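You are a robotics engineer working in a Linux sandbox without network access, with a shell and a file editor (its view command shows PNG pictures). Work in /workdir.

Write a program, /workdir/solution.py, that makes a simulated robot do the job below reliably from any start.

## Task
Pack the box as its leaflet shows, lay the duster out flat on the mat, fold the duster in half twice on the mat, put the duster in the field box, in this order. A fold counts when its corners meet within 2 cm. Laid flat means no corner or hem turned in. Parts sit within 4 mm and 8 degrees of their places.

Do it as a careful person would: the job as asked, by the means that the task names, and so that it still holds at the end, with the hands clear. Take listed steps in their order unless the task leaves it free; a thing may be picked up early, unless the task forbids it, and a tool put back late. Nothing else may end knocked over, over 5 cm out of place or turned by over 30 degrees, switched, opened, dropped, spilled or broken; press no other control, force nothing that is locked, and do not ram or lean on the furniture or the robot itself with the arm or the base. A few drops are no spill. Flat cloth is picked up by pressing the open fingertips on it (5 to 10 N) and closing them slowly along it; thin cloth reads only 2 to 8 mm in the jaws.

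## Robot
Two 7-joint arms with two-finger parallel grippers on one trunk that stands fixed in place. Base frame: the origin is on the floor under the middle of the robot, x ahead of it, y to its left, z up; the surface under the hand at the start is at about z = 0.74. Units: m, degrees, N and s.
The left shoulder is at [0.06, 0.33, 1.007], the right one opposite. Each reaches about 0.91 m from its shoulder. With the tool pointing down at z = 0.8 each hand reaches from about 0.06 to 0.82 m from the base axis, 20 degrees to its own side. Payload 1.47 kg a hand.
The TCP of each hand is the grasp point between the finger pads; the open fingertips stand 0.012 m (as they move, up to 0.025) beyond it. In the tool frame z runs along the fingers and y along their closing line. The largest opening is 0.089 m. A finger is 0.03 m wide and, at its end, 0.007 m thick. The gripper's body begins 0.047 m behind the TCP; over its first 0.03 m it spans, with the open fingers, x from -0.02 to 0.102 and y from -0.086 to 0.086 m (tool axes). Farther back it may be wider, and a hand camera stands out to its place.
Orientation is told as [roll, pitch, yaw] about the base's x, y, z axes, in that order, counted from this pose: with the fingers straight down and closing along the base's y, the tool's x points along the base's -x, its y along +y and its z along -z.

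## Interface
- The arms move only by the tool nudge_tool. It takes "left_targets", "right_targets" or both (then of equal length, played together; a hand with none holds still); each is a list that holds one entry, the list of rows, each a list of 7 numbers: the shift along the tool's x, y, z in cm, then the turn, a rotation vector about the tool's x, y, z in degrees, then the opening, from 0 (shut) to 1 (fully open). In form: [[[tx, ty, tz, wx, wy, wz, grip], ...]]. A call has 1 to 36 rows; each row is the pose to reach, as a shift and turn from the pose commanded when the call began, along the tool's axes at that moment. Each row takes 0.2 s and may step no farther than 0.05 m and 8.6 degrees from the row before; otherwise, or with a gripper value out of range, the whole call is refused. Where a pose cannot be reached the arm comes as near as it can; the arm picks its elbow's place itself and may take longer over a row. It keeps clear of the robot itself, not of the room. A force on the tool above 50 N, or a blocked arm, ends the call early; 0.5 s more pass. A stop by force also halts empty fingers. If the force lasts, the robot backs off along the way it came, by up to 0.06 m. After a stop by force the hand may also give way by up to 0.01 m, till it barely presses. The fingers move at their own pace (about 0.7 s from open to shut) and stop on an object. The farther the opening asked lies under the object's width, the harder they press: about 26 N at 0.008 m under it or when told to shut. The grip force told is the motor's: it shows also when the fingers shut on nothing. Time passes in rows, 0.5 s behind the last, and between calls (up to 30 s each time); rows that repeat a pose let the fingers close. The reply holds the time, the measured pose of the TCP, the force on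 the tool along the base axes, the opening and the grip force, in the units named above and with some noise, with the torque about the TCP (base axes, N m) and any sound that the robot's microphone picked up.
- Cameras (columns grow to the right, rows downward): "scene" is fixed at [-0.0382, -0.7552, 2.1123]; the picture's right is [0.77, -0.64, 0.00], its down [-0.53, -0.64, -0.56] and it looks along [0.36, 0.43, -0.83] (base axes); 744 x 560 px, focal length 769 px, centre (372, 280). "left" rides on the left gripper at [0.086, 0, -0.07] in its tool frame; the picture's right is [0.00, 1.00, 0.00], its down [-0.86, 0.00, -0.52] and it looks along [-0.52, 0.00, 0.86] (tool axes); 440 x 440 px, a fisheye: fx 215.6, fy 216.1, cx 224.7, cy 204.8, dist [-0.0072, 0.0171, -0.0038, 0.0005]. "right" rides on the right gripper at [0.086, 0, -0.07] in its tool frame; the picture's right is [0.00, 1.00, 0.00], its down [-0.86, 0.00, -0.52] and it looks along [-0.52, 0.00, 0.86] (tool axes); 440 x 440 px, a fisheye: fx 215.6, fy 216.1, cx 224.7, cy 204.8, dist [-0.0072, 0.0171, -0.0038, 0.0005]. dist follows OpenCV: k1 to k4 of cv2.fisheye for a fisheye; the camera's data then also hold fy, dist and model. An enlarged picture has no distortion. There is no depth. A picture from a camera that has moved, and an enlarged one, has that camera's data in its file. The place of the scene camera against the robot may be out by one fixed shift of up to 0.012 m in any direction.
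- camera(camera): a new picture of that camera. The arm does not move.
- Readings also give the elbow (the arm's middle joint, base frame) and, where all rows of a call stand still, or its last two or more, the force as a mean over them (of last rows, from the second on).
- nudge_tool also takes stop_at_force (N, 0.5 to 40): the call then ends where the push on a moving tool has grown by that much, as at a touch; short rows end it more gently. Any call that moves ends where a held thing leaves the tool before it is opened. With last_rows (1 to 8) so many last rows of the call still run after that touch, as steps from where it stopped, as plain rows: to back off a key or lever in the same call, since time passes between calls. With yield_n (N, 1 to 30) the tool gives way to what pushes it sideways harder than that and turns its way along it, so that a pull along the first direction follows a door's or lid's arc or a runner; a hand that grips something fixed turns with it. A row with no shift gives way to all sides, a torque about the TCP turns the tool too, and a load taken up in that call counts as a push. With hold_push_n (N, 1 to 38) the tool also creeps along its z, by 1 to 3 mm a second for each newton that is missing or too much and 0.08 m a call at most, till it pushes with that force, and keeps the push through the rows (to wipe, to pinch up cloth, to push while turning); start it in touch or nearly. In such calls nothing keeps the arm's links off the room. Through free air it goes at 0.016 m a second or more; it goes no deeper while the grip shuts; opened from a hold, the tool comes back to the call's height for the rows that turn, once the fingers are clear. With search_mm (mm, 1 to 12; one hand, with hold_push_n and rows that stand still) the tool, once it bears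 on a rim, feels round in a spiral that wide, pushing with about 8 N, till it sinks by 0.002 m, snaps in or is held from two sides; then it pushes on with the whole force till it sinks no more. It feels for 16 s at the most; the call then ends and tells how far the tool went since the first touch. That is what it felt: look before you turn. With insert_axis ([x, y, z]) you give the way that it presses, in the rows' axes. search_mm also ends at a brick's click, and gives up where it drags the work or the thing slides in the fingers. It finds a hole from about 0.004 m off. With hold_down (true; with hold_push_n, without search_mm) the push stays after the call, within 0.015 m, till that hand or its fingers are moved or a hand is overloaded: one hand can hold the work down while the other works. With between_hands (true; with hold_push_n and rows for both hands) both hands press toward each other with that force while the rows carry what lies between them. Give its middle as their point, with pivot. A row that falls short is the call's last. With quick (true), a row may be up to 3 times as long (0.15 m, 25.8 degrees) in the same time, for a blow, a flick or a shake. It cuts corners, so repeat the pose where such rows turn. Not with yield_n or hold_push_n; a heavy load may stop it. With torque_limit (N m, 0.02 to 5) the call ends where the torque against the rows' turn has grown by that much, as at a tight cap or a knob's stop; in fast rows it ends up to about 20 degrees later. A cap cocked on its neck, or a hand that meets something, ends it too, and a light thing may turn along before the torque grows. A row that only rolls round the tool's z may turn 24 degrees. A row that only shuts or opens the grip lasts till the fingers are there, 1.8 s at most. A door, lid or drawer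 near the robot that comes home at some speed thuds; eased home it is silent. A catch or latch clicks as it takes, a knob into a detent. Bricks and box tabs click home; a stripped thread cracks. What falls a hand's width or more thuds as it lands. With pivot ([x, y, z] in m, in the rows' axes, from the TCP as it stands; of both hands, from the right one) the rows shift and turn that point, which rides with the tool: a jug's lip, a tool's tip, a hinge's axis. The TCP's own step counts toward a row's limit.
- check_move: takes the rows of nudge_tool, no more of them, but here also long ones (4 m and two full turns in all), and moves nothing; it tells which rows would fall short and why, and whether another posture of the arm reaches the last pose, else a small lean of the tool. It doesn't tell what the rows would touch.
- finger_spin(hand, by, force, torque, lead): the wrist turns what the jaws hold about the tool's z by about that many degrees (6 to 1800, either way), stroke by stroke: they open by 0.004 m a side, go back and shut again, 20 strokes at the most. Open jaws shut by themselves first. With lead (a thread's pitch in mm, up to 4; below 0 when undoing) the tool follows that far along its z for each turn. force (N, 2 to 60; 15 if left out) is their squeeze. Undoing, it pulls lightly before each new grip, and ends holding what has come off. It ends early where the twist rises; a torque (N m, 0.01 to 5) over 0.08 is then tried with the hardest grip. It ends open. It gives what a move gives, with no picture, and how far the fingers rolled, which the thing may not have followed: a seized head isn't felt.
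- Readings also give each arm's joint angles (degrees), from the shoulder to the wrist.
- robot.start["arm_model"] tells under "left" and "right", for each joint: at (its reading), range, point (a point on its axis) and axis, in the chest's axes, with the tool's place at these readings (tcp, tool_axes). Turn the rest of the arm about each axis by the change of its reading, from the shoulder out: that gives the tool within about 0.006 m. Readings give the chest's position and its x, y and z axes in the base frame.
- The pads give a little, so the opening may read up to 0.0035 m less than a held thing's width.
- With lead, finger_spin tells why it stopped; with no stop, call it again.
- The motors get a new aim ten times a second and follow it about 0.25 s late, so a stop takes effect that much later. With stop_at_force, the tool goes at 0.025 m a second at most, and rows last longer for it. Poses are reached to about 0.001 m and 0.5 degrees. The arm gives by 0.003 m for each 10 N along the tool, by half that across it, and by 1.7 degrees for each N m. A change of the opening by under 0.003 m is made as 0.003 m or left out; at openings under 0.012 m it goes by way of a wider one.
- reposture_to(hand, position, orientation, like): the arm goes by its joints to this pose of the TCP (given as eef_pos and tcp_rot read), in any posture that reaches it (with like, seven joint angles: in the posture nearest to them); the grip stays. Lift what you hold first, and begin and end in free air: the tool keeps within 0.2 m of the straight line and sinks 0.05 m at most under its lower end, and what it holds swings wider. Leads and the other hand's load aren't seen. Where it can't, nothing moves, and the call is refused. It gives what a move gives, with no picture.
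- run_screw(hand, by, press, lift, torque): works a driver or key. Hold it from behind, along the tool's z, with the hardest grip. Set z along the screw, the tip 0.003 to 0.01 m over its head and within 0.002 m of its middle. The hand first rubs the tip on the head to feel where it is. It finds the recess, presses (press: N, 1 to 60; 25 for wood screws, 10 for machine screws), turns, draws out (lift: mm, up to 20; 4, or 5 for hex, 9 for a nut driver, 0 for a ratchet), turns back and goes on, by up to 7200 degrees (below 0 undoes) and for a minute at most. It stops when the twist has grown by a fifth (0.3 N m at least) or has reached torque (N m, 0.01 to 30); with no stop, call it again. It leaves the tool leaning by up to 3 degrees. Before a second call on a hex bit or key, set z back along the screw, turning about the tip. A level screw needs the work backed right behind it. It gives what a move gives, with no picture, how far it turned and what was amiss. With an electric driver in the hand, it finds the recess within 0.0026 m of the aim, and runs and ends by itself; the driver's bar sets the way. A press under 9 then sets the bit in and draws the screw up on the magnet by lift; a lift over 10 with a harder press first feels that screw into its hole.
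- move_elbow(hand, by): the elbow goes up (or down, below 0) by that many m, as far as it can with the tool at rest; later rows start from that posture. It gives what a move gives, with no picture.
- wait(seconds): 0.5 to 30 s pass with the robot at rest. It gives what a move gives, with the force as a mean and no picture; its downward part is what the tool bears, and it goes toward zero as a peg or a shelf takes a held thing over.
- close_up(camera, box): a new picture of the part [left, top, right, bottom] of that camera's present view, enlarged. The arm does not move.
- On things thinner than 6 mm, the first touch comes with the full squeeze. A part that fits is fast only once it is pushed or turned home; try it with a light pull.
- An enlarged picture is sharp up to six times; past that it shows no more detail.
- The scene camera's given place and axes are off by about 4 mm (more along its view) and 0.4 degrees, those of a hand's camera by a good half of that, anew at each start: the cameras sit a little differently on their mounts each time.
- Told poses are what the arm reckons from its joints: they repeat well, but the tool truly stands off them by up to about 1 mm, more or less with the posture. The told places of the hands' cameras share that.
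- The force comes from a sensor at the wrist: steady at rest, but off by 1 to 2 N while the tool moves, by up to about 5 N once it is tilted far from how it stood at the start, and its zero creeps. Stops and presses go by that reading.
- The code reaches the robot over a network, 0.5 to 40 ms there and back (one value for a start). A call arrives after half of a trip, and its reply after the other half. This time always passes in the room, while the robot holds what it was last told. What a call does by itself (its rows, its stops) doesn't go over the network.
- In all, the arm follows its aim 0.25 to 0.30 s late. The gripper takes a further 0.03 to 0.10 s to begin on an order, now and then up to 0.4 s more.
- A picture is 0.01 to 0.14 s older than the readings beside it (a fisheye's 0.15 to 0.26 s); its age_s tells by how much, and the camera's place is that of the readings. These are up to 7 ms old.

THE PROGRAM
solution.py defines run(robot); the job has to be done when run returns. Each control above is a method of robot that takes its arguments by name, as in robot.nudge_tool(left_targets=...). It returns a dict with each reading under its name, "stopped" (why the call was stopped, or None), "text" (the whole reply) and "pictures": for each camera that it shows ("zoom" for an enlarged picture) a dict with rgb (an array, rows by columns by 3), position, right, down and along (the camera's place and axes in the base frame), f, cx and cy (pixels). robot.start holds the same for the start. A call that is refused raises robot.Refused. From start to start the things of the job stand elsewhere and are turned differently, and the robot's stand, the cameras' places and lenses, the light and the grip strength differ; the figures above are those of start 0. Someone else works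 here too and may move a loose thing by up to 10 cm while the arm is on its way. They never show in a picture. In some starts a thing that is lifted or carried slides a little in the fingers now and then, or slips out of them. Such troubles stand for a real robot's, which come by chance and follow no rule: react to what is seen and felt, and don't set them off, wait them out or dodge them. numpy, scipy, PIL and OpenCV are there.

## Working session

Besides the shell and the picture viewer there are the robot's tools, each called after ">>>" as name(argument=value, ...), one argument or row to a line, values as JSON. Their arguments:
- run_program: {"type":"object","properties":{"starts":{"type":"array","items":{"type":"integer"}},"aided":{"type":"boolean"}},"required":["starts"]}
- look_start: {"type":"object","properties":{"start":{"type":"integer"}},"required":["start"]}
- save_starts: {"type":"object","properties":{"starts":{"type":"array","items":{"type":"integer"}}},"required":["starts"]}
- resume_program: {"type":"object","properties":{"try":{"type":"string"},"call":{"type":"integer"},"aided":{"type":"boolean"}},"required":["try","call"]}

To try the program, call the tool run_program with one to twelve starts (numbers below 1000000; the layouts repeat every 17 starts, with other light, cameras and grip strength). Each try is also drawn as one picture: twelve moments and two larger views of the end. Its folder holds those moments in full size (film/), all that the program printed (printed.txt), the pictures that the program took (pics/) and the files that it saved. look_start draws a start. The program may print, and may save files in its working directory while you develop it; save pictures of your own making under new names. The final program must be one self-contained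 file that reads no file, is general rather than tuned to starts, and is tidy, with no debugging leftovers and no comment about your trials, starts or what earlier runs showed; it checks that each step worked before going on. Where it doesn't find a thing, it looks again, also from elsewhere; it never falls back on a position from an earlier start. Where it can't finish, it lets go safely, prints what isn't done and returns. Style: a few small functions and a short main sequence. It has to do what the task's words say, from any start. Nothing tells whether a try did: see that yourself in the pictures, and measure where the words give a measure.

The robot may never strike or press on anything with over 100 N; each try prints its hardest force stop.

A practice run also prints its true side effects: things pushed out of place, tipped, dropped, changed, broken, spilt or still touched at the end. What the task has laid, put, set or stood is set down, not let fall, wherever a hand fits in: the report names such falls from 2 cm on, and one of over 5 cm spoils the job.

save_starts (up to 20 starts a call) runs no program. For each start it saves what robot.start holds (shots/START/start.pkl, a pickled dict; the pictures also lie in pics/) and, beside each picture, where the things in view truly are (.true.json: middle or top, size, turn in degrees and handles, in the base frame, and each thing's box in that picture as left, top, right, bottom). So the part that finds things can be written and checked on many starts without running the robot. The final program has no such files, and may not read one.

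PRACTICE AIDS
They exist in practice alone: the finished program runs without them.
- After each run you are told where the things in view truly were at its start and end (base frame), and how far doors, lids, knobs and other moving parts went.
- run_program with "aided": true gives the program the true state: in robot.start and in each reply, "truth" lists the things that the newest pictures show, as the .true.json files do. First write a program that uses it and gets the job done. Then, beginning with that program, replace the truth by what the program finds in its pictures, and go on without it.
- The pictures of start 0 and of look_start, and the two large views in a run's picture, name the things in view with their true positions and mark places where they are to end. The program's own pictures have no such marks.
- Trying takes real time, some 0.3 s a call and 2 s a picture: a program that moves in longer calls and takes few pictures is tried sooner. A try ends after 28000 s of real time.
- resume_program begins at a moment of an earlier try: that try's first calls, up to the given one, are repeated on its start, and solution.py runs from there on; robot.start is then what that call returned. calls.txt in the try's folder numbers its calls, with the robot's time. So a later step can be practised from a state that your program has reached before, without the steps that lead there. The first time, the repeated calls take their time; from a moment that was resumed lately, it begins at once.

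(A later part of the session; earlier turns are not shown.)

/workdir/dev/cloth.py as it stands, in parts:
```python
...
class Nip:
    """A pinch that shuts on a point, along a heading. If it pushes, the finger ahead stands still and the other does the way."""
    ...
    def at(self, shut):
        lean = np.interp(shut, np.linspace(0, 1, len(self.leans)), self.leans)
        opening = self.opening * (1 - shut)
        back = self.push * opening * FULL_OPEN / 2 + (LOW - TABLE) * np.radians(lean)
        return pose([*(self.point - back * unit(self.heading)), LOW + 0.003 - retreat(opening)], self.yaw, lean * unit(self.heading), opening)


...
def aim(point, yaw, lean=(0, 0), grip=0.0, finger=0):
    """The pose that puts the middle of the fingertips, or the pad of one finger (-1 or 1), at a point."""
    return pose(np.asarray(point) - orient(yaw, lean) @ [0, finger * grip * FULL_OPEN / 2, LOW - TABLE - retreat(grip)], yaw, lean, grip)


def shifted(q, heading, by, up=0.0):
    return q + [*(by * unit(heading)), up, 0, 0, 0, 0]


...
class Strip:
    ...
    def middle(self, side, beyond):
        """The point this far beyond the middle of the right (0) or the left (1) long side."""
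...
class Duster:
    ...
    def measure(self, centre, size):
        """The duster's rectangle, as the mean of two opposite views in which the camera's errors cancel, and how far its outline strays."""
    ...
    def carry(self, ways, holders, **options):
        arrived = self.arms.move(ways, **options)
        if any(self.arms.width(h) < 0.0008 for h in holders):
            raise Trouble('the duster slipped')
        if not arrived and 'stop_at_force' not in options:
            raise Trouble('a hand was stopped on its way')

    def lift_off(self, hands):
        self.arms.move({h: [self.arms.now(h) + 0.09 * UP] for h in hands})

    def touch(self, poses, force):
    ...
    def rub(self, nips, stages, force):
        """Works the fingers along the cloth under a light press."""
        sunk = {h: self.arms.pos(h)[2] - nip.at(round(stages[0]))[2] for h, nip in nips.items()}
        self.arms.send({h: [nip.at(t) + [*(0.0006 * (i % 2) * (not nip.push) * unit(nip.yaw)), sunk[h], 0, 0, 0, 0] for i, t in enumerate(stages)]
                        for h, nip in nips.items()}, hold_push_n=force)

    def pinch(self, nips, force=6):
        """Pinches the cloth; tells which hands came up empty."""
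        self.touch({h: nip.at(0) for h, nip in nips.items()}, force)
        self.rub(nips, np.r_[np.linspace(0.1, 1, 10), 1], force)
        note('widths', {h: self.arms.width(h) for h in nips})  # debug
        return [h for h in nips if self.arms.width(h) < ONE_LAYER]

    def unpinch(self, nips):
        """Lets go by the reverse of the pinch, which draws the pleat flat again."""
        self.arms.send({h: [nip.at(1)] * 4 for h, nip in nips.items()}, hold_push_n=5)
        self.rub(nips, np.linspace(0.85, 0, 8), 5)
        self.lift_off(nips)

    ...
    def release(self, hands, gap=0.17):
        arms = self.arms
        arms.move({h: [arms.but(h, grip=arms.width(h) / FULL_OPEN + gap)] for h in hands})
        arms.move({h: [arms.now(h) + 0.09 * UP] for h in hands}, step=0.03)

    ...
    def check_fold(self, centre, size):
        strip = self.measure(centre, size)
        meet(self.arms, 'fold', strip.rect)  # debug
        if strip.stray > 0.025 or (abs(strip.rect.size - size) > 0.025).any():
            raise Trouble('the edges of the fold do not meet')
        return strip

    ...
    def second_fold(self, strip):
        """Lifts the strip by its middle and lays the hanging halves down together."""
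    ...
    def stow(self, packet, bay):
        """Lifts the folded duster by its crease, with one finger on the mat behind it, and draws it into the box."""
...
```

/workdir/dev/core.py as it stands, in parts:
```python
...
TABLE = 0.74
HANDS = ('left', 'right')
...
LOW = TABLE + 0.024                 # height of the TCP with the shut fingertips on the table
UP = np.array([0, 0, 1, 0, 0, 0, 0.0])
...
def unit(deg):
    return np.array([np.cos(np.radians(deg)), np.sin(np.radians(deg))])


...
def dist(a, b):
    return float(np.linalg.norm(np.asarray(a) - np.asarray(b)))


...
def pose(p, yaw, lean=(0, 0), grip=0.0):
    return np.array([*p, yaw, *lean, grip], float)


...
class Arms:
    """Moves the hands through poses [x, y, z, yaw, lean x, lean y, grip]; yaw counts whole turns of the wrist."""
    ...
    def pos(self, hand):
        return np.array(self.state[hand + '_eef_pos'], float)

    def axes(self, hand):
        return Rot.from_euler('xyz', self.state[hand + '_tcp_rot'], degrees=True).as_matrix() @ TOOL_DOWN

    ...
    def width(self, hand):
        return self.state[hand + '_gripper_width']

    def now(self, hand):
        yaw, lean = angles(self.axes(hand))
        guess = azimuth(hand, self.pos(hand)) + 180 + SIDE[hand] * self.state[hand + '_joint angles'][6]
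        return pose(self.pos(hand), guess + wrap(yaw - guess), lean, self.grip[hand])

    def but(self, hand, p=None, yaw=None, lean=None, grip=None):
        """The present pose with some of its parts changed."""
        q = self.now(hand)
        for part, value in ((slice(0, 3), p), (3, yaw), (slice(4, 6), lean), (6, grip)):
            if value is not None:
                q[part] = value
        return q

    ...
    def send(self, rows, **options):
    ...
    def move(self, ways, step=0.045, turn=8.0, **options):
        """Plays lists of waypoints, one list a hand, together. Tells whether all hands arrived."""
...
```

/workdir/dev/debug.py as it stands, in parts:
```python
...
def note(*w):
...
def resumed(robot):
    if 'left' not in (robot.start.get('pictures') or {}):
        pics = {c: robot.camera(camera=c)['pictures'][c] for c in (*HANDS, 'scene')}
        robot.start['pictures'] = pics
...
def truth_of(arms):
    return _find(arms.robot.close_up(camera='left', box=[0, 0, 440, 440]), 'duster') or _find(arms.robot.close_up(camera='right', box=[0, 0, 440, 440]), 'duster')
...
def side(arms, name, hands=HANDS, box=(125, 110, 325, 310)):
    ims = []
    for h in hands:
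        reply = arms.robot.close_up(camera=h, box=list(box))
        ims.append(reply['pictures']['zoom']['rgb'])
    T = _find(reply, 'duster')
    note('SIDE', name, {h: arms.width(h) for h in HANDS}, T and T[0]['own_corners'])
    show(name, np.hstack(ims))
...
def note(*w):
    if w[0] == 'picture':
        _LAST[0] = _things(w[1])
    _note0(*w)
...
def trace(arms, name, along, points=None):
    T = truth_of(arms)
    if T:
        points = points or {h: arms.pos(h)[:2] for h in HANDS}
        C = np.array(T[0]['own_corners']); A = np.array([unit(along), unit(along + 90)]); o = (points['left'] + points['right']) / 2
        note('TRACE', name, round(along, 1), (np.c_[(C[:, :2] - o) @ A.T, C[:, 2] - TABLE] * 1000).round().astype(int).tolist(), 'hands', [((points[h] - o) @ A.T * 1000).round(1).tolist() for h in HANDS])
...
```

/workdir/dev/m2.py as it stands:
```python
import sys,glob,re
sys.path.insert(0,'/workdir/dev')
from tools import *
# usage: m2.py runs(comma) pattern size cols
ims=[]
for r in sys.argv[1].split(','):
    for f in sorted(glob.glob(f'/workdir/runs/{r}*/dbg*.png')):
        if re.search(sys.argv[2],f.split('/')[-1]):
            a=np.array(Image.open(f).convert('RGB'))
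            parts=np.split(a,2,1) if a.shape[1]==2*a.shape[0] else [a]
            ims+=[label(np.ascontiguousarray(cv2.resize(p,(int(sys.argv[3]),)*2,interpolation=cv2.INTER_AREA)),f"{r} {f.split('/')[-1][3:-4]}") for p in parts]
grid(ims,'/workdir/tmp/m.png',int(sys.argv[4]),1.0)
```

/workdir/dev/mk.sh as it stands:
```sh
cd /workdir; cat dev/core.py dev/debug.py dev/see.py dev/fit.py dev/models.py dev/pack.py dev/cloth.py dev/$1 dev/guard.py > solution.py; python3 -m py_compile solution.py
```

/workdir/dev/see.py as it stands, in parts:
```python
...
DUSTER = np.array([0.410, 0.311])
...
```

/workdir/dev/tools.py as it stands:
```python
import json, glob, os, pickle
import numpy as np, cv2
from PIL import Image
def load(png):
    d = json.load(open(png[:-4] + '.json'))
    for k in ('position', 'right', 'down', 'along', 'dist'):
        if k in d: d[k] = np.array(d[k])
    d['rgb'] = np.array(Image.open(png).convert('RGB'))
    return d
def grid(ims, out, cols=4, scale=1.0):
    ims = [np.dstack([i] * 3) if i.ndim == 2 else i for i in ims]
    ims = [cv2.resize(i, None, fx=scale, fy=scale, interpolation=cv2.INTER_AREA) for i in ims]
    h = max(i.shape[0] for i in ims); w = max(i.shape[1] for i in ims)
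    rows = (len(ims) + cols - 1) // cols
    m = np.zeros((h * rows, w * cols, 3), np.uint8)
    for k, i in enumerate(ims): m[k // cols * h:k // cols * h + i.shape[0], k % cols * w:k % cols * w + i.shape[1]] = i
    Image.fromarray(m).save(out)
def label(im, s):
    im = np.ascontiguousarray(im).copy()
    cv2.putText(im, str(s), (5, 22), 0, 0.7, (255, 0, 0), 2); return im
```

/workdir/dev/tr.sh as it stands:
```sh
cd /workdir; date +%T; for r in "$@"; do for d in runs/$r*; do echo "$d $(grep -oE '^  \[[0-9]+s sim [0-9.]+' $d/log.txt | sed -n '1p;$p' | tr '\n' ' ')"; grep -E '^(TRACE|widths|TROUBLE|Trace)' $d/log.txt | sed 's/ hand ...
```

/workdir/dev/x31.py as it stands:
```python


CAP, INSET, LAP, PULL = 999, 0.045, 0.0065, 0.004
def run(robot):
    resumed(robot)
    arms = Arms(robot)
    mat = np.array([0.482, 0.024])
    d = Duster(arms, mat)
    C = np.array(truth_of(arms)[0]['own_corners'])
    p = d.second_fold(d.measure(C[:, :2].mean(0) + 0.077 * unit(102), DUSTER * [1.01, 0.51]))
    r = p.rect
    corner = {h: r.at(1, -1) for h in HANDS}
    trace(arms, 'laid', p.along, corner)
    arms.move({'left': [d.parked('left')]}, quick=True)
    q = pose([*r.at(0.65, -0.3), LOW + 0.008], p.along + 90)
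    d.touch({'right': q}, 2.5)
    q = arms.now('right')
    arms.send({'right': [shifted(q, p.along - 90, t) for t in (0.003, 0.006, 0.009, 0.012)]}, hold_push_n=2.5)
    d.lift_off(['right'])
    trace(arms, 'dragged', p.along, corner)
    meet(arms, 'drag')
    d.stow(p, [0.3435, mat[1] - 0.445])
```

```bash
cd /workdir && sh dev/tr.sh 078
```

```text
20:05:40
runs/078_start7   [5s sim 186.2   [101s sim 218.9 
strip 12.2 [[212,-44,4],[200,-47,2],[-210,-51,5],[-204,-45,1]]
pinch2 12.2 [[205,-37,4],[194,-40,2],[-185,-54,4],[-182,-49,1]]
widths {'left': 0.002,'right': 0.0}
Traceback (most recent call last):
078_7 fold1 385x156 s6 a14 [-3,-5,3] [12,2,2]
```

```bash
cd /workdir && sed -i 's/^CAP, INSET, LAP, PULL = .*/CAP, INSET, LAP, PULL = 999, 0.045, 0.010, 0.005/' dev/x31.py; sh dev/mk.sh x31.py
```

```text
(no output)
```

>>> resume_program(
  try="065_start7",
  call=102,
  aided=true,
)

```text
start 7: the program ran to its end; ended at 268 s after 54 calls; force stops 0; side effects: none; picture: runs/079_start7/film.png
truly, at the start (base frame, m): flight pack middle [0.472, -0.585, 0.795], turned -90.0 degrees; flight pack middle [0.597, -0.318, 0.795], turned 163.0 degrees; glue bottle middle [0.671, -0.346, 0.791], turned 14.0 degrees; propeller tube middle [0.554, -0.459, 0.807], turned 107.0 degrees; cell checker middle [0.664, -0.404, 0.778], turned 81.0 degrees; duster middle [0.58, 0.056, 0.76], its own corners [[0.527, 0.15, 0.741], [0.481, 0.082, 0.748], [0.683, -0.082, 0.741], [0.572, 0.126, 0.747]], 20% lying open; mat top [0.482, 0.024, 0.74], turned -90.0 degrees; field box top [0.343, -0.421, 0.746], turned -90.0 degrees; charging chart middle [0.243, -0.764, 0.873], turned 0.0 degrees; field box middle [0.375, -0.421, 0.763], turned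 -90.0 degrees
truly, at the end (base frame, m): flight pack middle [0.472, -0.585, 0.795], turned -90.0 degrees; flight pack middle [0.597, -0.318, 0.795], turned 163.0 degrees; glue bottle middle [0.671, -0.346, 0.791], turned 14.0 degrees; propeller tube middle [0.554, -0.459, 0.807], turned 107.0 degrees; cell checker middle [0.664, -0.404, 0.778], turned 81.0 degrees; duster middle [0.354, -0.431, 0.75], its own corners [[0.43, -0.33, 0.762], [0.414, -0.336, 0.756], [0.434, -0.34, 0.748], [0.431, -0.333, 0.754]], 26% lying open; mat top [0.482, 0.024, 0.74], turned -90.0 degrees; field box top [0.343, -0.421, 0.746], turned -90.0 degrees; field box middle [0.375, -0.421, 0.763], turned -90.0 degrees; charging chart middle [0.243, -0.764, 0.873], turned 0.0 degrees; folded teal t-shirt middle [0.378, 0.461, 0.771], turned -89.0 degrees; folded teal t-shirt middle [0.376, 0.453, 0.75], turned -91.0 degrees; carton of wheels middle [0.937, 0.31, 1.236], turned -88.0 degrees
```

```bash
cd /workdir && sh dev/tr.sh 079
```

```text
20:12:05
runs/079_start7   [6s sim 186.1   [326s sim 268.3 
strip 12.2 [[212,-46,4],[200,-48,2],[-210,-53,5],[-204,-47,1]]
pinch2 12.2 [[193,-49,4],[181,-50,2],[-190,-55,5],[-186,-48,1]]
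widths {'left': 0.002,'right': 0.0027}
lifted 12.2 [[0,-51,21],[8,-36,31],[-22,-56,29],[-5,-51,25]]
widths {'left': 0.002,'right': 0.0024}
tilted 12.2 [[-3,-58,24],[4,-35,31],[-27,-58,30],[-8,-57,28]]
widths {'left': 0.002,'right': 0.0024} [ 0.2 -0.1  0.1]
hang2 12.2 [[16,-55,26],[17,-32,32],[-12,-55,30],[8,-54,29]]
laid 10.4 [[-3,0,15],[-1,26,9],[-20,-3,3],[-5,0,8]]
dragged 10.4 [[-4,-9,16],[-2,15,9],[-22,-12,3],[-6,-8,8]]
widths {'right': 0.0075}
widths 0.0037
079_7 fold 207x156 s4 max 35 [[5,-6,14],[6,20,8],[-13,-9,2],[3,-6,7]] | drag 207x156 s4 max 34 [[4,-5,15],[7,19,8],[-13,-8,2],[2,-5,7]] | stowed 207x156 s4 max 22 [[5,-3,21],[-1,13,15],[-5,-7,7],[2,-4,13]]
```

```bash
cd /workdir && cat > dev/x32.py <<'EOF'


CAP = 999
def finish(d, strip, nips, pull=0.002):
    arms = d.arms
    across = unit(strip.along + 90)
    spots = {'left': nips['left'].point, 'right': nips['right'].point - pull * across}
    way = lambda legs: {h: [pose([*(spots[h] + u * unit(strip.along)), LOW + z], nips[h].yaw) for u, z in legs] for h in HANDS}
    d.carry(way([(0, 0.09), (0, 0.22), (0.14, 0.22)]), HANDS, step=0.028)
    trace(arms, 'hang2', strip.along)
    note('widths', {h: arms.width(h) for h in nips})
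    d.carry(way([(0.12, 0.205), (0.045, 0.16), (-0.025, 0.1), (-0.105, 0.025), (-0.14, 0.008)]), HANDS, step=0.025)
    d.release(HANDS)
    return d.check_fold(strip.rect.centre - 0.04 * unit(strip.along), DUSTER * 0.51)
def run(robot):
    resumed(robot)
    arms = Arms(robot)
    mat = np.array([0.482, 0.024])
    d = Duster(arms, mat)
    C = np.array(truth_of(arms)[0]['own_corners'])
    strip = d.measure(C[:, :2].mean(0) + 0.077 * unit(102), DUSTER * [1.01, 0.51])
    nips = {'left': Nip(strip.middle(1, -0.028), strip.along, strip.along + 270), 'right': Nip(strip.middle(0, -0.012), strip.along, strip.along + 90)}
    P = {h: n.point for h, n in nips.items()}
    trace(arms, 'strip', strip.along, P)
    for force in (18, 3):
        d.pinch(nips, force)
        trace(arms, f'pinch{force}', strip.along, P)
        side(arms, 'pinched')
        C = np.array(truth_of(arms)[0]['own_corners'])
        if min(dist(C[0], C[3]), dist(C[1], C[2])) > 0.36 and max(dist(C[0], C[3]), dist(C[1], C[2])) < 0.392:
            return finish(d, strip, nips)
        d.unpinch(nips)
        trace(arms, 'unpinched', strip.along, P)
EOF
sh dev/mk.sh x32.py
```

```text
(no output)
```

>>> resume_program(
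  try="065_start7",
  call=102,
  aided=true,
)

```text
start 7: the program ran to its end; ended at 228 s after 34 calls; force stops 0; side effects: none; picture: runs/080_start7/film.png
truly, at the start (base frame, m): flight pack middle [0.472, -0.585, 0.795], turned -90.0 degrees; flight pack middle [0.597, -0.318, 0.795], turned 163.0 degrees; glue bottle middle [0.671, -0.346, 0.791], turned 14.0 degrees; propeller tube middle [0.554, -0.459, 0.807], turned 107.0 degrees; cell checker middle [0.664, -0.404, 0.778], turned 81.0 degrees; duster middle [0.58, 0.056, 0.76], its own corners [[0.527, 0.15, 0.741], [0.481, 0.082, 0.748], [0.683, -0.082, 0.741], [0.572, 0.126, 0.747]], 20% lying open; mat top [0.482, 0.024, 0.74], turned -90.0 degrees; field box top [0.343, -0.421, 0.746], turned -90.0 degrees; charging chart middle [0.243, -0.764, 0.873], turned 0.0 degrees; field box middle [0.375, -0.421, 0.763], turned -90.0 degrees
truly, at the end (base frame, m): flight pack middle [0.472, -0.585, 0.795], turned -90.0 degrees; flight pack middle [0.597, -0.318, 0.795], turned 163.0 degrees; glue bottle middle [0.671, -0.346, 0.791], turned 14.0 degrees; propeller tube middle [0.554, -0.459, 0.807], turned 107.0 degrees; cell checker middle [0.664, -0.404, 0.778], turned 81.0 degrees; duster middle [0.464, 0.015, 0.743], its own corners [[0.683, -0.006, 0.745], [0.659, -0.018, 0.741], [0.288, -0.1, 0.744], [0.288, -0.093, 0.741]], 49% lying open; mat top [0.482, 0.024, 0.74], turned -90.0 degrees; field box top [0.343, -0.421, 0.746], turned -90.0 degrees; field box middle [0.375, -0.421, 0.763], turned -90.0 degrees; folded teal t-shirt middle [0.376, 0.453, 0.75], turned -91.0 degrees; folded teal t-shirt middle [0.378, 0.461, 0.771], turned -89.0 degrees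; laundry tub middle [0.872, 0.104, 0.782], turned -90.0 degrees; teal t-shirt middle [0.881, 0.114, 0.779], its own corners (two of the hem, then the upper outer ends) [[0.8, 0.119, 0.746], [0.876, 0.137, 0.745], [0.897, 0.015, 0.745], [0.82, 0.187, 0.747]], the middle of its top edge [0.973, 0.061, 0.746], 17% lying open
```

```bash
cd /workdir && sh dev/tr.sh 080; python3 dev/m2.py 080 'pinched|0[3-9]_measure' 500 4
```

```text
20:16:12
runs/080_start7   [6s sim 186.2   [166s sim 227.8 
strip 12.2 [[212,-63,4],[200,-65,2],[-210,-69,5],[-204,-64,1]]
widths {'left': 0.0041,'right': 0.0037}
pinch18 12.2 [[205,-57,4],[185,-62,1],[-191,-67,5],[-190,-61,1]]
unpinched 12.2 [[214,-58,4],[194,-63,1],[-191,-67,4],[-190,-61,1]]
widths {'left': 0.0044,'right': 0.0031}
pinch3 12.2 [[208,-60,5],[182,-65,1],[-191,-67,4],[-189,-60,1]]
unpinched 12.2 [[215,-59,5],[189,-66,1],[-191,-67,4],[-190,-61,1]]
```

View /workdir/tmp/m.png

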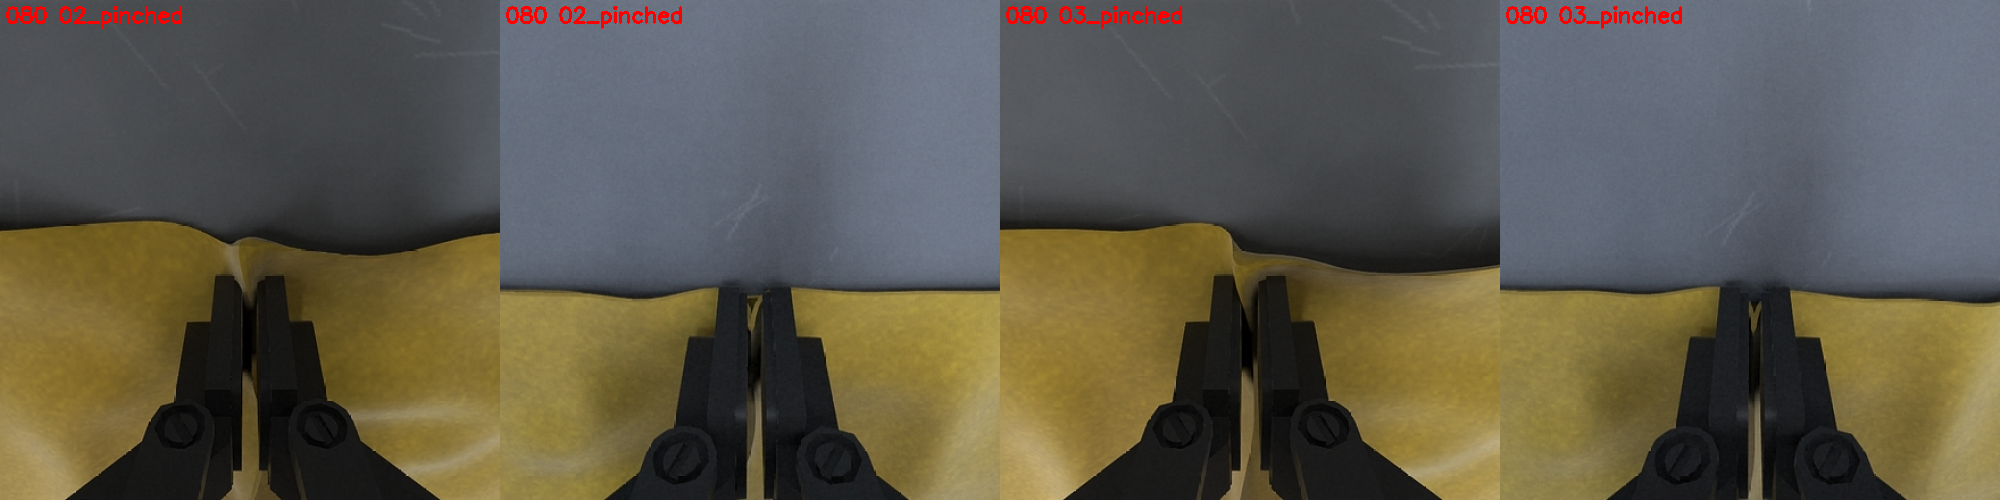

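```bash
cd /workdir && python3 - <<'EOF'
s=open('dev/x32.py').read()
s=s[:s.index("    for force in (18, 3):")]+'''    seed = Nip(strip.middle(0, 0.015 - 0.012), strip.along, strip.along + 90)
    left, right = nips['left'].at(0), seed.at(0)
    beside = shifted(right, strip.along - 90, 0.025)
    d.carry({'left': [left + 0.09 * UP], 'right': [beside + 0.09 * UP]}, (), quick=True)
    d.carry({'left': [left + 0.03 * UP], 'right': [beside + 0.02 * UP, beside]}, ())
    arms.send({'right': [beside] * 5}, hold_push_n=2.5)
    rise = (arms.pos('right')[2] - beside[2] + 0.003) * UP
    arms.send({'right': [beside + 0.008 * UP]})
    arms.move({'right': [beside + rise, right + rise]}, step=0.005)
    arms.send({'right': [arms.now('right')] * 4}, hold_push_n=7)
    d.rub({'right': seed}, [0.1, 0.2, 0.3, 0.3], 7)
    trace(arms, 'seeded', strip.along, P)
    side(arms, 'seeded', ['right'])
    arms.move({'right': [arms.now('right') + 0.025 * UP, nips['right'].at(0) + 0.025 * UP]})
    side(arms, 'above', ['right'])
    arms.move({h: [n.at(0)] for h, n in nips.items()}, step=0.015)
    arms.send({h: [n.at(0)] * 4 for h, n in nips.items()}, hold_push_n=7)
    d.rub(nips, np.r_[np.linspace(0.1, 1, 10), 1], 7)
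    note('widths', {h: arms.width(h) for h in nips})
    trace(arms, 'pinch', strip.along, P)
    side(arms, 'pinched')
    finish(d, strip, nips)
'''
open('dev/x33.py','w').write(s)
EOF
sh dev/mk.sh x33.py
```

```text
(no output)
```

>>> resume_program(
  try="065_start7",
  call=102,
  aided=true,
)

```text
start 7: the program ran to its end; ended at 231 s after 39 calls; force stops 0; side effects: none; picture: runs/081_start7/film.png
truly, at the start (base frame, m): flight pack middle [0.472, -0.585, 0.795], turned -90.0 degrees; flight pack middle [0.597, -0.318, 0.795], turned 163.0 degrees; glue bottle middle [0.671, -0.346, 0.791], turned 14.0 degrees; propeller tube middle [0.554, -0.459, 0.807], turned 107.0 degrees; cell checker middle [0.664, -0.404, 0.778], turned 81.0 degrees; duster middle [0.58, 0.056, 0.76], its own corners [[0.527, 0.15, 0.741], [0.481, 0.082, 0.748], [0.683, -0.082, 0.741], [0.572, 0.126, 0.747]], 20% lying open; mat top [0.482, 0.024, 0.74], turned -90.0 degrees; field box top [0.343, -0.421, 0.746], turned -90.0 degrees; charging chart middle [0.243, -0.764, 0.873], turned 0.0 degrees; field box middle [0.375, -0.421, 0.763], turned -90.0 degrees
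truly, at the end (base frame, m): flight pack middle [0.472, -0.585, 0.795], turned -90.0 degrees; flight pack middle [0.597, -0.318, 0.795], turned 163.0 degrees; glue bottle middle [0.671, -0.346, 0.791], turned 14.0 degrees; propeller tube middle [0.554, -0.459, 0.807], turned 107.0 degrees; cell checker middle [0.664, -0.404, 0.778], turned 81.0 degrees; duster middle [0.406, 0.001, 0.744], its own corners [[0.527, -0.055, 0.75], [0.507, -0.058, 0.749], [0.497, -0.06, 0.743], [0.52, -0.051, 0.747]], 26% lying open; mat top [0.482, 0.024, 0.74], turned -90.0 degrees; field box top [0.343, -0.421, 0.746], turned -90.0 degrees; field box middle [0.375, -0.421, 0.763], turned -90.0 degrees
```

```bash
cd /workdir && sh dev/tr.sh 081; python3 dev/m2.py 081 'seeded|above|pinched|0[3-9]_measure' 400 5
```

```text
20:21:47
runs/081_start7   [6s sim 186.2   [257s sim 230.9 
strip 12.2 [[212,-63,4],[200,-65,2],[-210,-69,5],[-204,-64,1]]
seeded 12.2 [[206,-67,4],[193,-69,1],[-200,-75,5],[-196,-67,1]]
widths {'left': 0.0041,'right': 0.0031}
pinch 12.2 [[190,-68,4],[173,-70,1],[-188,-69,7],[-188,-64,1]]
hang2 12.2 [[5,-62,18],[11,-65,41],[-33,-64,29],[1,-56,21]]
widths {'left': 0.0037,'right': 0.0031}
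081_7 fold 209x156 s12 max 31 [[14,-2,9],[-6,-1,8],[-16,-1,2],[8,4,6]]
```

View /workdir/tmp/m.png

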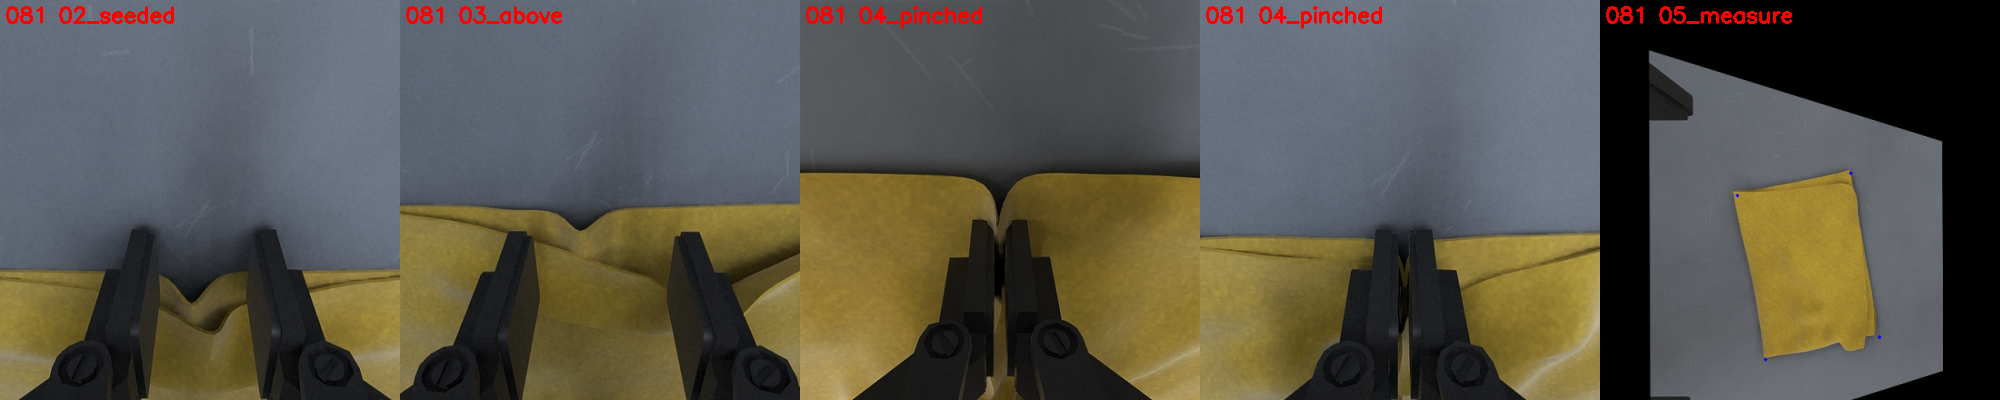

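```bash
cd /workdir && python3 - <<'EOF'
s=open('dev/x33.py').read()
s=s.replace("d.rub({'right': seed}, [0.1, 0.2, 0.3, 0.3], 7)","d.rub({'right': seed}, [0.1, 0.2, 0.25, 0.25], 7)")
s=s.replace("    side(arms, 'seeded', ['right'])\n","")
s=s.replace("    arms.move({'right': [arms.now('right') + 0.025 * UP, nips['right'].at(0) + 0.025 * UP]})\n",
"""    q = arms.now('right')
    arms.send({'right': [q + 0.004 * UP] * 2 + [shifted(q, strip.along - 90, t, 0.004) for t in (0.008, 0.016, 0.025)] + [shifted(q, strip.along - 90, 0.025, 0.045)] + [nips['right'].at(0) + 0.045 * UP]})
""")
open('dev/x33.py','w').write(s)
EOF
sh dev/mk.sh x33.py
```

```text
(no output)
```

>>> resume_program(
  try="065_start7",
  call=102,
  aided=true,
)

```text
start 7: the program ran to its end; ended at 234 s after 38 calls; force stops 0; side effects: none; picture: runs/082_start7/film.png
truly, at the start (base frame, m): flight pack middle [0.472, -0.585, 0.795], turned -90.0 degrees; flight pack middle [0.597, -0.318, 0.795], turned 163.0 degrees; glue bottle middle [0.671, -0.346, 0.791], turned 14.0 degrees; propeller tube middle [0.554, -0.459, 0.807], turned 107.0 degrees; cell checker middle [0.664, -0.404, 0.778], turned 81.0 degrees; duster middle [0.58, 0.056, 0.76], its own corners [[0.527, 0.15, 0.741], [0.481, 0.082, 0.748], [0.683, -0.082, 0.741], [0.572, 0.126, 0.747]], 20% lying open; mat top [0.482, 0.024, 0.74], turned -90.0 degrees; field box top [0.343, -0.421, 0.746], turned -90.0 degrees; charging chart middle [0.243, -0.764, 0.873], turned 0.0 degrees; field box middle [0.375, -0.421, 0.763], turned -90.0 degrees
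truly, at the end (base frame, m): flight pack middle [0.472, -0.585, 0.795], turned -90.0 degrees; flight pack middle [0.597, -0.318, 0.795], turned 163.0 degrees; glue bottle middle [0.671, -0.346, 0.791], turned 14.0 degrees; propeller tube middle [0.554, -0.459, 0.807], turned 107.0 degrees; cell checker middle [0.664, -0.404, 0.778], turned 81.0 degrees; duster middle [0.408, -0.01, 0.743], its own corners [[0.524, -0.046, 0.758], [0.511, -0.059, 0.748], [0.512, -0.072, 0.746], [0.527, -0.061, 0.748]], 27% lying open; mat top [0.482, 0.024, 0.74], turned -90.0 degrees; field box top [0.343, -0.421, 0.746], turned -90.0 degrees; field box middle [0.375, -0.421, 0.763], turned -90.0 degrees
```

```bash
cd /workdir && sh dev/tr.sh 082; python3 dev/m2.py 082 'seeded|above|pinched|0[3-9]_measure' 480 4
```

```text
20:26:57
runs/082_start7   [8s sim 186.2   [223s sim 234.3 
strip 12.2 [[212,-63,4],[200,-65,2],[-210,-69,5],[-204,-64,1]]
seeded 12.2 [[206,-66,4],[193,-69,1],[-201,-73,5],[-197,-67,1]]
widths {'left': 0.0051,'right': 0.0044}
pinch 12.2 [[193,-67,4],[177,-69,2],[-183,-81,5],[-186,-73,1]]
hang2 12.2 [[26,-62,23],[25,-69,44],[1,-76,25],[19,-74,23]]
widths {'left': 0.0048,'right': 0.0044}
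082_7 fold 209x160 s6 max 31 [[8,12,17],[-7,2,7],[-9,-11,5],[8,-3,7]]
```

View /workdir/tmp/m.png

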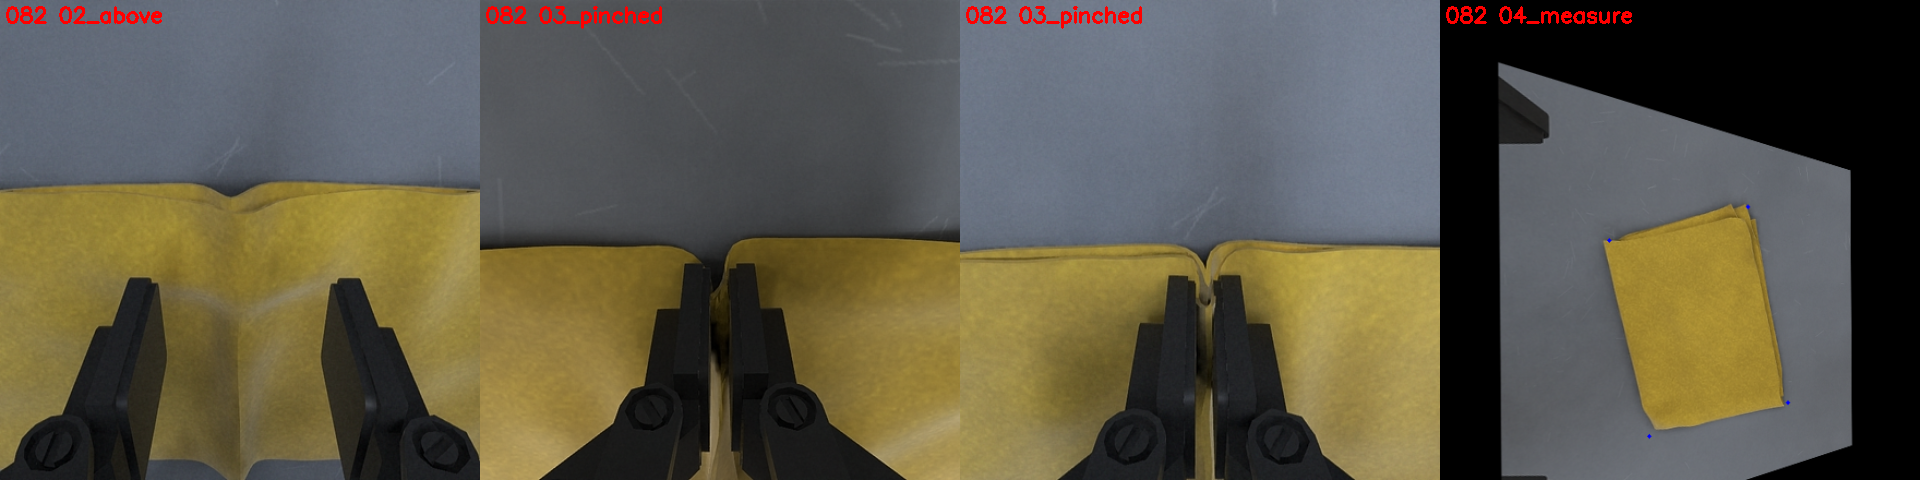

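```bash
cd /workdir && for r in 030 031 032 033 034 035 036 037; do for d in runs/${r}_start*; do echo "== $d"; grep -E '^(STAGE|widths|corners|TROUBLE|SIDE)' $d/log.txt | sed 's/, /,/g; s/0\.\([0-9]\{3\}\)/\1/g' | cut -c1-150 | tail -7; done; done | head -100; ls runs/036*/ runs/037*/ | tr '\n' ' '; tail -60 runs/037*/solution.py | head -52
```

```text
== runs/030_start4
SIDE shut {'left': 0024,'right': 0024} [[667,-014,741],[663,-018,744],[305,-086,769],[302,-076,741]]
SIDE apex {'left': 0024,'right': 0024} [[667,-014,741],[663,-018,744],[469,-053,904],[466,-044,876]]
SIDE down {'left': 0024,'right': 0027} [[671,-013,741],[668,-017,747],[632,-023,0.78],[629,-014,752]]
SIDE opened {'left': 0404,'right': 0.04} [[671,-013,742],[668,-017,745],[666,-0.01,763],[639,002,757]]
SIDE off {'left': 0404,'right': 0.04} [[671,-014,741],[668,-017,743],[672,-014,745],[0.64,002,756]]
STAGE fold 202 s [207 158] d [4,4,5,36,37,37] top 763 open 0.26
corners fold [[671,-014,741],[668,-017,743],[672,-014,745],[0.64,002,756]]
== runs/031_start4
SIDE pinched {'left': 0032,'right': 0672} [[665,-015,741],[661,-0.02,744],[271,-097,745],[277,-0.09,741]]
SIDE half {'left': 0027,'right': 0672} [[665,-015,741],[661,-0.02,744],[271,-098,745],[277,-091,741]]
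SIDE pinned {'left': 0027,'right': 0672} [[665,-015,741],[661,-0.02,744],[271,-098,745],[277,-091,741]]
SIDE raised {'left': 0027,'right': 0672} [[665,-015,741],[661,-0.02,744],[278,-101,752],[276,-089,741]]
SIDE taut {'left': 0027,'right': 0672} [[665,-015,741],[661,-0.02,744],[278,-101,753],[276,-089,741]]
SIDE shut {'left': 0027,'right': 0027} [[665,-015,741],[661,-0.02,744],[275,-099,751],[276,-083,746]]
SIDE apex {'left': 0027,'right': 0027} [[665,-015,741],[661,-0.02,744],[475,-078,862],[459,-066,838]]
== runs/032_start4
SIDE shut {'left': 0027,'right': 0027} [[666,-015,741],[662,-0.02,744],[302,-103,756],[282,-091,748]]
SIDE apex {'left': 0027,'right': 0027} [[666,-015,741],[662,-0.02,744],[479,-069,892],[455,-066,878]]
SIDE down {'left': 0036,'right': 0032} [[0.67,-013,741],[667,-017,746],[654,-025,769],[634,-032,756]]
SIDE opened {'left': 0149,'right': 0149} [[671,-013,741],[667,-017,743],[661,-013,768],[634,-034,756]]
SIDE off {'left': 0149,'right': 0149} [[671,-013,741],[668,-017,742],[666,001,748],[647,-027,761]]
STAGE fold 207 s [205 158] d [5,16,19,30,34,36] top 782 open 0.26
corners fold [[671,-013,741],[668,-017,742],[666,001,748],[647,-027,761]]
== runs/033_start4
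SIDE shut {'left': 0027,'right': 0032} [[667,-014,741],[662,-018,744],[289,-109,767],[291,-101,756]]
SIDE apex {'left': 0027,'right': 0027} [[667,-014,741],[662,-018,744],[471,-073,887],[469,-069,875]]
SIDE down {'left': 0032,'right': 0032} [[674,-011,741],[671,-015,743],[642,-023,776],[645,-028,761]]
SIDE opened {'left': 0536,'right': 0532} [[676,-011,741],[673,-016,742],[668,005,745],[657,-018,759]]
SIDE off {'left': 0536,'right': 0532} [[676,-012,741],[673,-016,742],[0.67,003,744],[659,-014,758]]
STAGE fold 214 s [208 157] d [5,16,19,21,24,24] top 773 open 0.26
corners fold [[676,-012,741],[673,-016,742],[0.67,003,744],[659,-014,758]]
== runs/034_start4
SIDE down {'left': 004,'right': 0027} [[0.66,-014,741],[654,-0.02,741],[0.64,-045,777],[633,-044,764]]
SIDE opened {'left': 0484,'right': 0488} [[661,-014,741],[654,-021,741],[682,-025,761],[0.66,-034,0.77]]
SIDE over {'left': 0484,'right': 0488} [[661,-014,741],[654,-021,741],[683,-031,741],[0.68,-033,0.75]]
SIDE press {'left': 0484,'right': 0496} [[661,-014,0.74],[654,-021,741],[685,-034,741],[0.68,-031,752]]
SIDE off {'left': 0484,'right': 0484} [[0.66,-015,741],[653,-022,741],[685,-034,741],[679,-034,0.75]]
STAGE fold 214 s [216 164] d [9,10,28,30,31,34] top 0.76 open 0.27
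corners fold [[0.66,-015,741],[653,-022,741],[685,-034,741],[679,-034,0.75]]
== runs/035_start4
SIDE down {'left': 0024,'right': 0027} [[667,-015,741],[663,-019,743],[644,-047,778],[0.64,-044,766]]
SIDE opened {'left': 0024,'right': 0756} [[667,-017,741],[662,-021,743],[658,-023,765],[638,-039,769]]
SIDE laid {'left': 0024,'right': 0756} [[667,-017,741],[662,-021,743],[658,-023,765],[638,-039,769]]
SIDE over {'left': 0396,'right': 0756} [[667,-017,741],[662,-021,744],[664,-013,743],[0.66,-022,0.76]]
SIDE off {'left': 0396,'right': 0756} [[668,-016,741],[664,-021,744],[669,-011,744],[661,-021,0.75]]
STAGE fold 217 s [201 0.16 ] d [5,6,7,11,12,14] top 781 open 0.25
corners fold [[668,-016,741],[664,-021,744],[669,-011,744],[661,-021,0.75]]
== runs/036_start4
corners wall [[455,-277,766],[458,-275,774],[439,-273,755],[443,-271,796]]
STAGE off 241 s d [5,7,8,25,28,29] top 834 open 0.23
corners off [[441,-332,763],[441,-334,768],[434,-314,747],[434,-336,765]]
STAGE in 243 s d [5,8,9,25,29,29] top 791 open 0.24
corners in [[441,-0.34,763],[441,-341,768],[434,-321,747],[433,-343,766]]
STAGE stowed 247 s d [5,8,9,25,29,29] top 775 open 0.26
corners stowed [[441,-0.34,763],[441,-341,768],[434,-321,747],[433,-343,766]]
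== runs/037_start4
SIDE laid {'left': 0024,'right': 0775} [[668,-014,741],[664,-018,742],[682,-007,741],[661,-025,748]]
SIDE off {'left': 0396,'right': 0756} [[667,-014,741],[663,-019,742],[682,-008,741],[662,-021,755]]
STAGE fold 220 s [212 0.16 ] d [6,13,16,16,21,27] top 762 open 0.26
corners fold [[667,-014,741],[663,-019,742],[682,-008,741],[662,-021,755]]
widths {'right': 004}
STAGE stowed 246 s d [5,7,11,22,27,27] top 772 open 0.26
corners stowed [[426,-317,747],[429,-321,0.75],[419,-315,0.75],[424,-339,763]]
runs/036_start4/: calls.txt dbg01_measure.png dbg02_shut.png dbg03_down.png dbg04_opened.png dbg05_laid.png dbg06_over.png dbg07_off.png dbg08_measure.png dbg09_crease.png dbg10_turned.png dbg11_wall.png dbg12_off.png dbg13_in.png dbg14_end.png film film.png log.txt pics printed.txt solution.py  runs/037_start4/: calls.txt dbg01_measure.png dbg02_shut.png dbg03_down.png dbg04_opened.png dbg05_over.png dbg06_laid.png dbg07_off.png dbg08_measure.png dbg09_end.png film film.png log.txt pics printed.txt solution.py     d.carry({'left': [lq(135, 0.045, 0.085, 0.06, 247), lq(90, 0.025, 0.105, 0.035, 270)], 'right': [rr(135, 0.045, 72), rr(90, 0.025, 90)]}, HANDS, step=0.025)
    lyaw = lambda p: min(335, azimuth('left', p) + 332 - along)
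    low = lambda u, v, z, lean: aim(at(L - u, v, z), along + min(lyaw(at(L - u, v)), 305), way(min(lyaw(at(L - u, v)), 305), lean))
    d.carry({'left': [lq(55, 0.02, 0.098, 0.04, 288), lq(25, 0.012, 0.09, 0.055, 293), low(0.045, 0.098, 0.06, 30)],
             'right': [rr(55, 0.02, 100), rr(25, 0.012, 108), rr(0, 0, 112)]}, HANDS, step=0.02)
    side(arms, 'down', ['right'])
    arms.send({'right': [arms.now('right')] * 3}, hold_push_n=3)
    out = {'left': way(50), 'right': way(22)}
    opening = lambda h, ts: [arms.now(h) + [*(out[h] * t * FULL_OPEN / 2), -retreat(t), 0, 0, 0, t] for t in ts]
    arms.send({'right': opening('right', (0.15, 0.3, 0.45, 0.6, 0.75, 0.85, 0.85))})
    side(arms, 'opened', ['right'])
    arms.move({'right': [arms.now('right') + [*way(28, k), z, 0, 0, 0, 0] for k, z in ((0, 0.006), (0.028, 0.008))], 'left': [low(0.04, 0.103, 0.053, 27), low(0.03, 0.115, 0.035, 18)]}, step=0.008)
    side(arms, 'over', ['right'])
    arms.send({'right': [arms.now('right') - 0.008 * UP] * 6}, hold_push_n=12, hold_down=True)
    arms.move({'left': [low(G[0], G[1] - 0.003, 0.01, 5)]}, step=0.012)
    side(arms, 'laid')
    arms.send({'left': opening('left', (0.15, 0.3, 0.45, 0.45))})
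    arms.move({'left': [arms.now('left') + [*(out['left'] * k), z, 0, 0, 0, 0] for k, z in ((0, 0.002), (0.022, 0.004))]}, step=0.008)
    arms.move({h: [arms.now(h) + 0.06 * UP] for h in HANDS})
    side(arms, 'off')
    return d.check_fold(strip.at(0.5, 0), DUSTER * 0.51)


def stow(d, rect, bay):
    arms = d.arms
    along = wrap(rect.angle, 180)
    p = rect.centre - (rect.size[0] / 2 - 0.006) * unit(along)
    arms.move({'left': [d.parked('left')]}, quick=True)
    d.pinch({'right': Nip(p + 0.024 * unit(along), along, 90, 0.55, True)}, 8)
    c = rect.centre + 0.03 * unit(along)
    way = [pose([*(c + dist(c, arms.pos('right')[:2]) * unit(180 + a)), 0.82], 90 + a) for a in np.linspace(along, 98, 7)]
    x = bay[0] + 0.0
    d.carry({'right': way + [pose([x, bay[1] + 0.2, 0.84], 188), pose([x, bay[1] + 0.12, 0.85], 188, (10, 0)), pose([x, bay[1], 0.85], 188, (10, 0))]}, ['right'], step=0.025)
    d.carry({'right': [pose([x, bay[1] - 0.06, 0.83], 188, (10, 0)), pose([x, bay[1] - 0.088, 0.779], 188, (10, 0))]}, ['right'], step=0.015)
    d.release(['right'])
    arms.move({'left': [d.parked('left')], 'right': [d.viewpoint('right', np.array(bay), 1.0, 90)]}, quick=True)
    show('end', arms.zoom('right', square(bay, (0.14, 0.16)))['rgb'])
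    meet(arms, 'stowed')


def run(robot):
    resumed(robot)
    arms = Arms(robot)
    d = Duster(arms, [0.482, 0.024])
    r = Rect(0.4405, 0.072, 20.2, 0.416, 0.157)
    d.touch({h: Nip(r.at(0.7 * SIDE[h], -0.7), 110, 200).at(1) for h in HANDS}, 4)
    arms.send({h: [arms.now(h) + [0.006 * t * (h == 'right'), -(0.08 if h == 'left' else 0.03) * t, 0, 0, 0, 0, 0] for t in np.linspace(0.2, 1, 5)] for h in HANDS}, hold_push_n=4)
    arms.move({h: [arms.now(h) + 0.1 * UP] for h in HANDS})
    r, _ = d.measure(np.array([0.45, 0.02]), DUSTER * [1, 0.51])
    stow(d, fold2(d, r, *PARAMS), [0.343, 0.024 - 0.445])
```

```bash
cd /workdir && python3 - <<'EOF'
s=open('dev/cloth.py').read()
a=s.index("        across = unit(strip.along + 90)\n        spots")
b=s.index("    def stow(")
s=s[:a]+'''        arms, along, across = self.arms, unit(strip.along), unit(strip.along + 90)
        both = arms.width('left') > 0.0033
        spots = {'left': nips['left'].point, 'right': nips['right'].point - PULL * both * across}
        way = lambda *legs: {h: [aim([*(spots[h] + u * along), TABLE + z], nips[h].yaw, lean * along) for u, z, lean in legs] for h in HANDS}
        self.carry(way((0, 0.09, 0), (0.01, 0.22, 0), (0.17, 0.22, 0)), HANDS, step=0.028)
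        if both:
            # The upper layer's edge catches in the right jaws and hangs too high; tipping them draws it out.
            upright = way((0.17, 0.22, 0))['right'][0]
            tipped = aim([*(spots['right'] + 0.17 * along), TABLE + 0.22], nips['right'].yaw, 25 * across)
            self.carry({'right': [tipped, tipped, tipped, upright]}, HANDS)
        trace(self.arms, 'hang2', strip.along)  # debug
        note('widths', {h: self.arms.width(h) for h in nips})  # debug
        self.carry(way((0.15, 0.205, 0), (0.075, 0.16, 8), (0.005, 0.1, 18), (-0.06, 0.04, 25), (-0.1, 0.018, 25)), HANDS, step=0.025)
        trace(self.arms, 'down', strip.along)  # debug
        arms.move({h: [arms.but(h, grip=0.25)] for h in HANDS})
        arms.move({h: [shifted(arms.now(h), strip.along, -0.02, 0.03), shifted(arms.now(h), strip.along, 0, 0.11) * [1, 1, 1, 1, 0, 0, 1]] for h in HANDS}, step=0.02)
        return self.check_fold(strip.rect.centre - 0.01 * along, DUSTER * 0.51)

    def smooth(self, packet):
        """Holds the folded duster down by its first crease and strokes the top layer's slack out to the open side."""
        arms, rect = self.arms, packet.rect
        spot = lambda v: [*(rect.at(0.72, 0) + v * rect.axes[1]), LOW + 0.008]
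        poses = {'left': pose(spot(rect.size[1] / 2 + 0.003), packet.along + 270), 'right': pose(spot(-0.03), packet.along + 90)}
        self.touch(poses, 3)
        arms.send({'left': [arms.now('left')] * 4}, hold_push_n=10, hold_down=True)
        q = arms.now('right')
        arms.send({'right': [shifted(q, packet.along - 85, t) for t in np.linspace(0.004, 0.04, 9)]}, hold_push_n=3)
        self.lift_off(HANDS)

'''+s[b:]
open('dev/cloth.py','w').write(s)
EOF
cat > dev/x34.py <<'EOF'


CAP, INSET, LAP, PULL = 999, 0.045, 0.011, 0.005
def run(robot):
    resumed(robot)
    arms = Arms(robot)
    mat = np.array([0.482, 0.024])
    d = Duster(arms, mat)
    C = np.array(truth_of(arms)[0]['own_corners'])
    p = d.second_fold(d.measure(C[:, :2].mean(0) + 0.077 * unit(102), DUSTER * [1.01, 0.51]))
    d.smooth(p)
    p = d.check_fold(p.rect.centre, DUSTER * 0.51)
EOF
sh dev/mk.sh x34.py
```

```text
(no output)
```

>>> resume_program(
  try="065_start7",
  call=102,
  aided=true,
)

```text
start 7: the program ran to its end; ended at 245 s after 45 calls; force stops 0; side effects: none; picture: runs/083_start7/film.png
truly, at the start (base frame, m): flight pack middle [0.472, -0.585, 0.795], turned -90.0 degrees; flight pack middle [0.597, -0.318, 0.795], turned 163.0 degrees; glue bottle middle [0.671, -0.346, 0.791], turned 14.0 degrees; propeller tube middle [0.554, -0.459, 0.807], turned 107.0 degrees; cell checker middle [0.664, -0.404, 0.778], turned 81.0 degrees; duster middle [0.58, 0.056, 0.76], its own corners [[0.527, 0.15, 0.741], [0.481, 0.082, 0.748], [0.683, -0.082, 0.741], [0.572, 0.126, 0.747]], 20% lying open; mat top [0.482, 0.024, 0.74], turned -90.0 degrees; field box top [0.343, -0.421, 0.746], turned -90.0 degrees; charging chart middle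 [0.243, -0.764, 0.873], turned 0.0 degrees; field box middle [0.375, -0.421, 0.763], turned -90.0 degrees
truly, at the end (base frame, m): flight pack middle [0.472, -0.585, 0.795], turned -90.0 degrees; flight pack middle [0.597, -0.318, 0.795], turned 163.0 degrees; glue bottle middle [0.671, -0.346, 0.791], turned 14.0 degrees; propeller tube middle [0.554, -0.459, 0.807], turned 107.0 degrees; cell checker middle [0.664, -0.404, 0.778], turned 81.0 degrees; duster middle [0.454, 0.006, 0.744], its own corners [[0.568, -0.053, 0.753], [0.56, -0.056, 0.751], [0.554, -0.056, 0.741], [0.566, -0.044, 0.748]], 27% lying open; mat top [0.482, 0.024, 0.74], turned -90.0 degrees; field box top [0.343, -0.421, 0.746], turned -90.0 degrees; field box middle [0.375, -0.421, 0.763], turned -90.0 degrees
```

```bash
cd /workdir && sh dev/tr.sh 083; grep -E 'NOTE|short' runs/083*/log.txt | cut -c1-200; python3 dev/m2.py 083 '0[2-9]_measure' 600 4
```

```text
20:34:39
runs/083_start7   [7s sim 186.1   [258s sim 244.7 
strip 12.2 [[212,-45,4],[200,-48,2],[-210,-52,5],[-204,-47,1]]
pinch2 12.2 [[194,-49,4],[181,-50,1],[-190,-53,4],[-187,-46,1]]
widths {'left': 0.0024,'right': 0.0037}
hang2 12.2 [[-2,-57,20],[4,-52,34],[-31,-53,23],[-12,-49,22]]
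widths {'left': 0.0024,'right': 0.0037}
down 12.2 [[202,-61,14],[193,-57,13],[186,-59,7],[203,-49,9]]
083_7 fold 211x156 s5 max 20 [[7,-4,12],[-4,0,11],[-10,-3,6],[7,7,7]] | fold 210x156 s4 max 19 [[6,-2,12],[-3,-3,10],[-8,-2,0],[5,8,7]]
```

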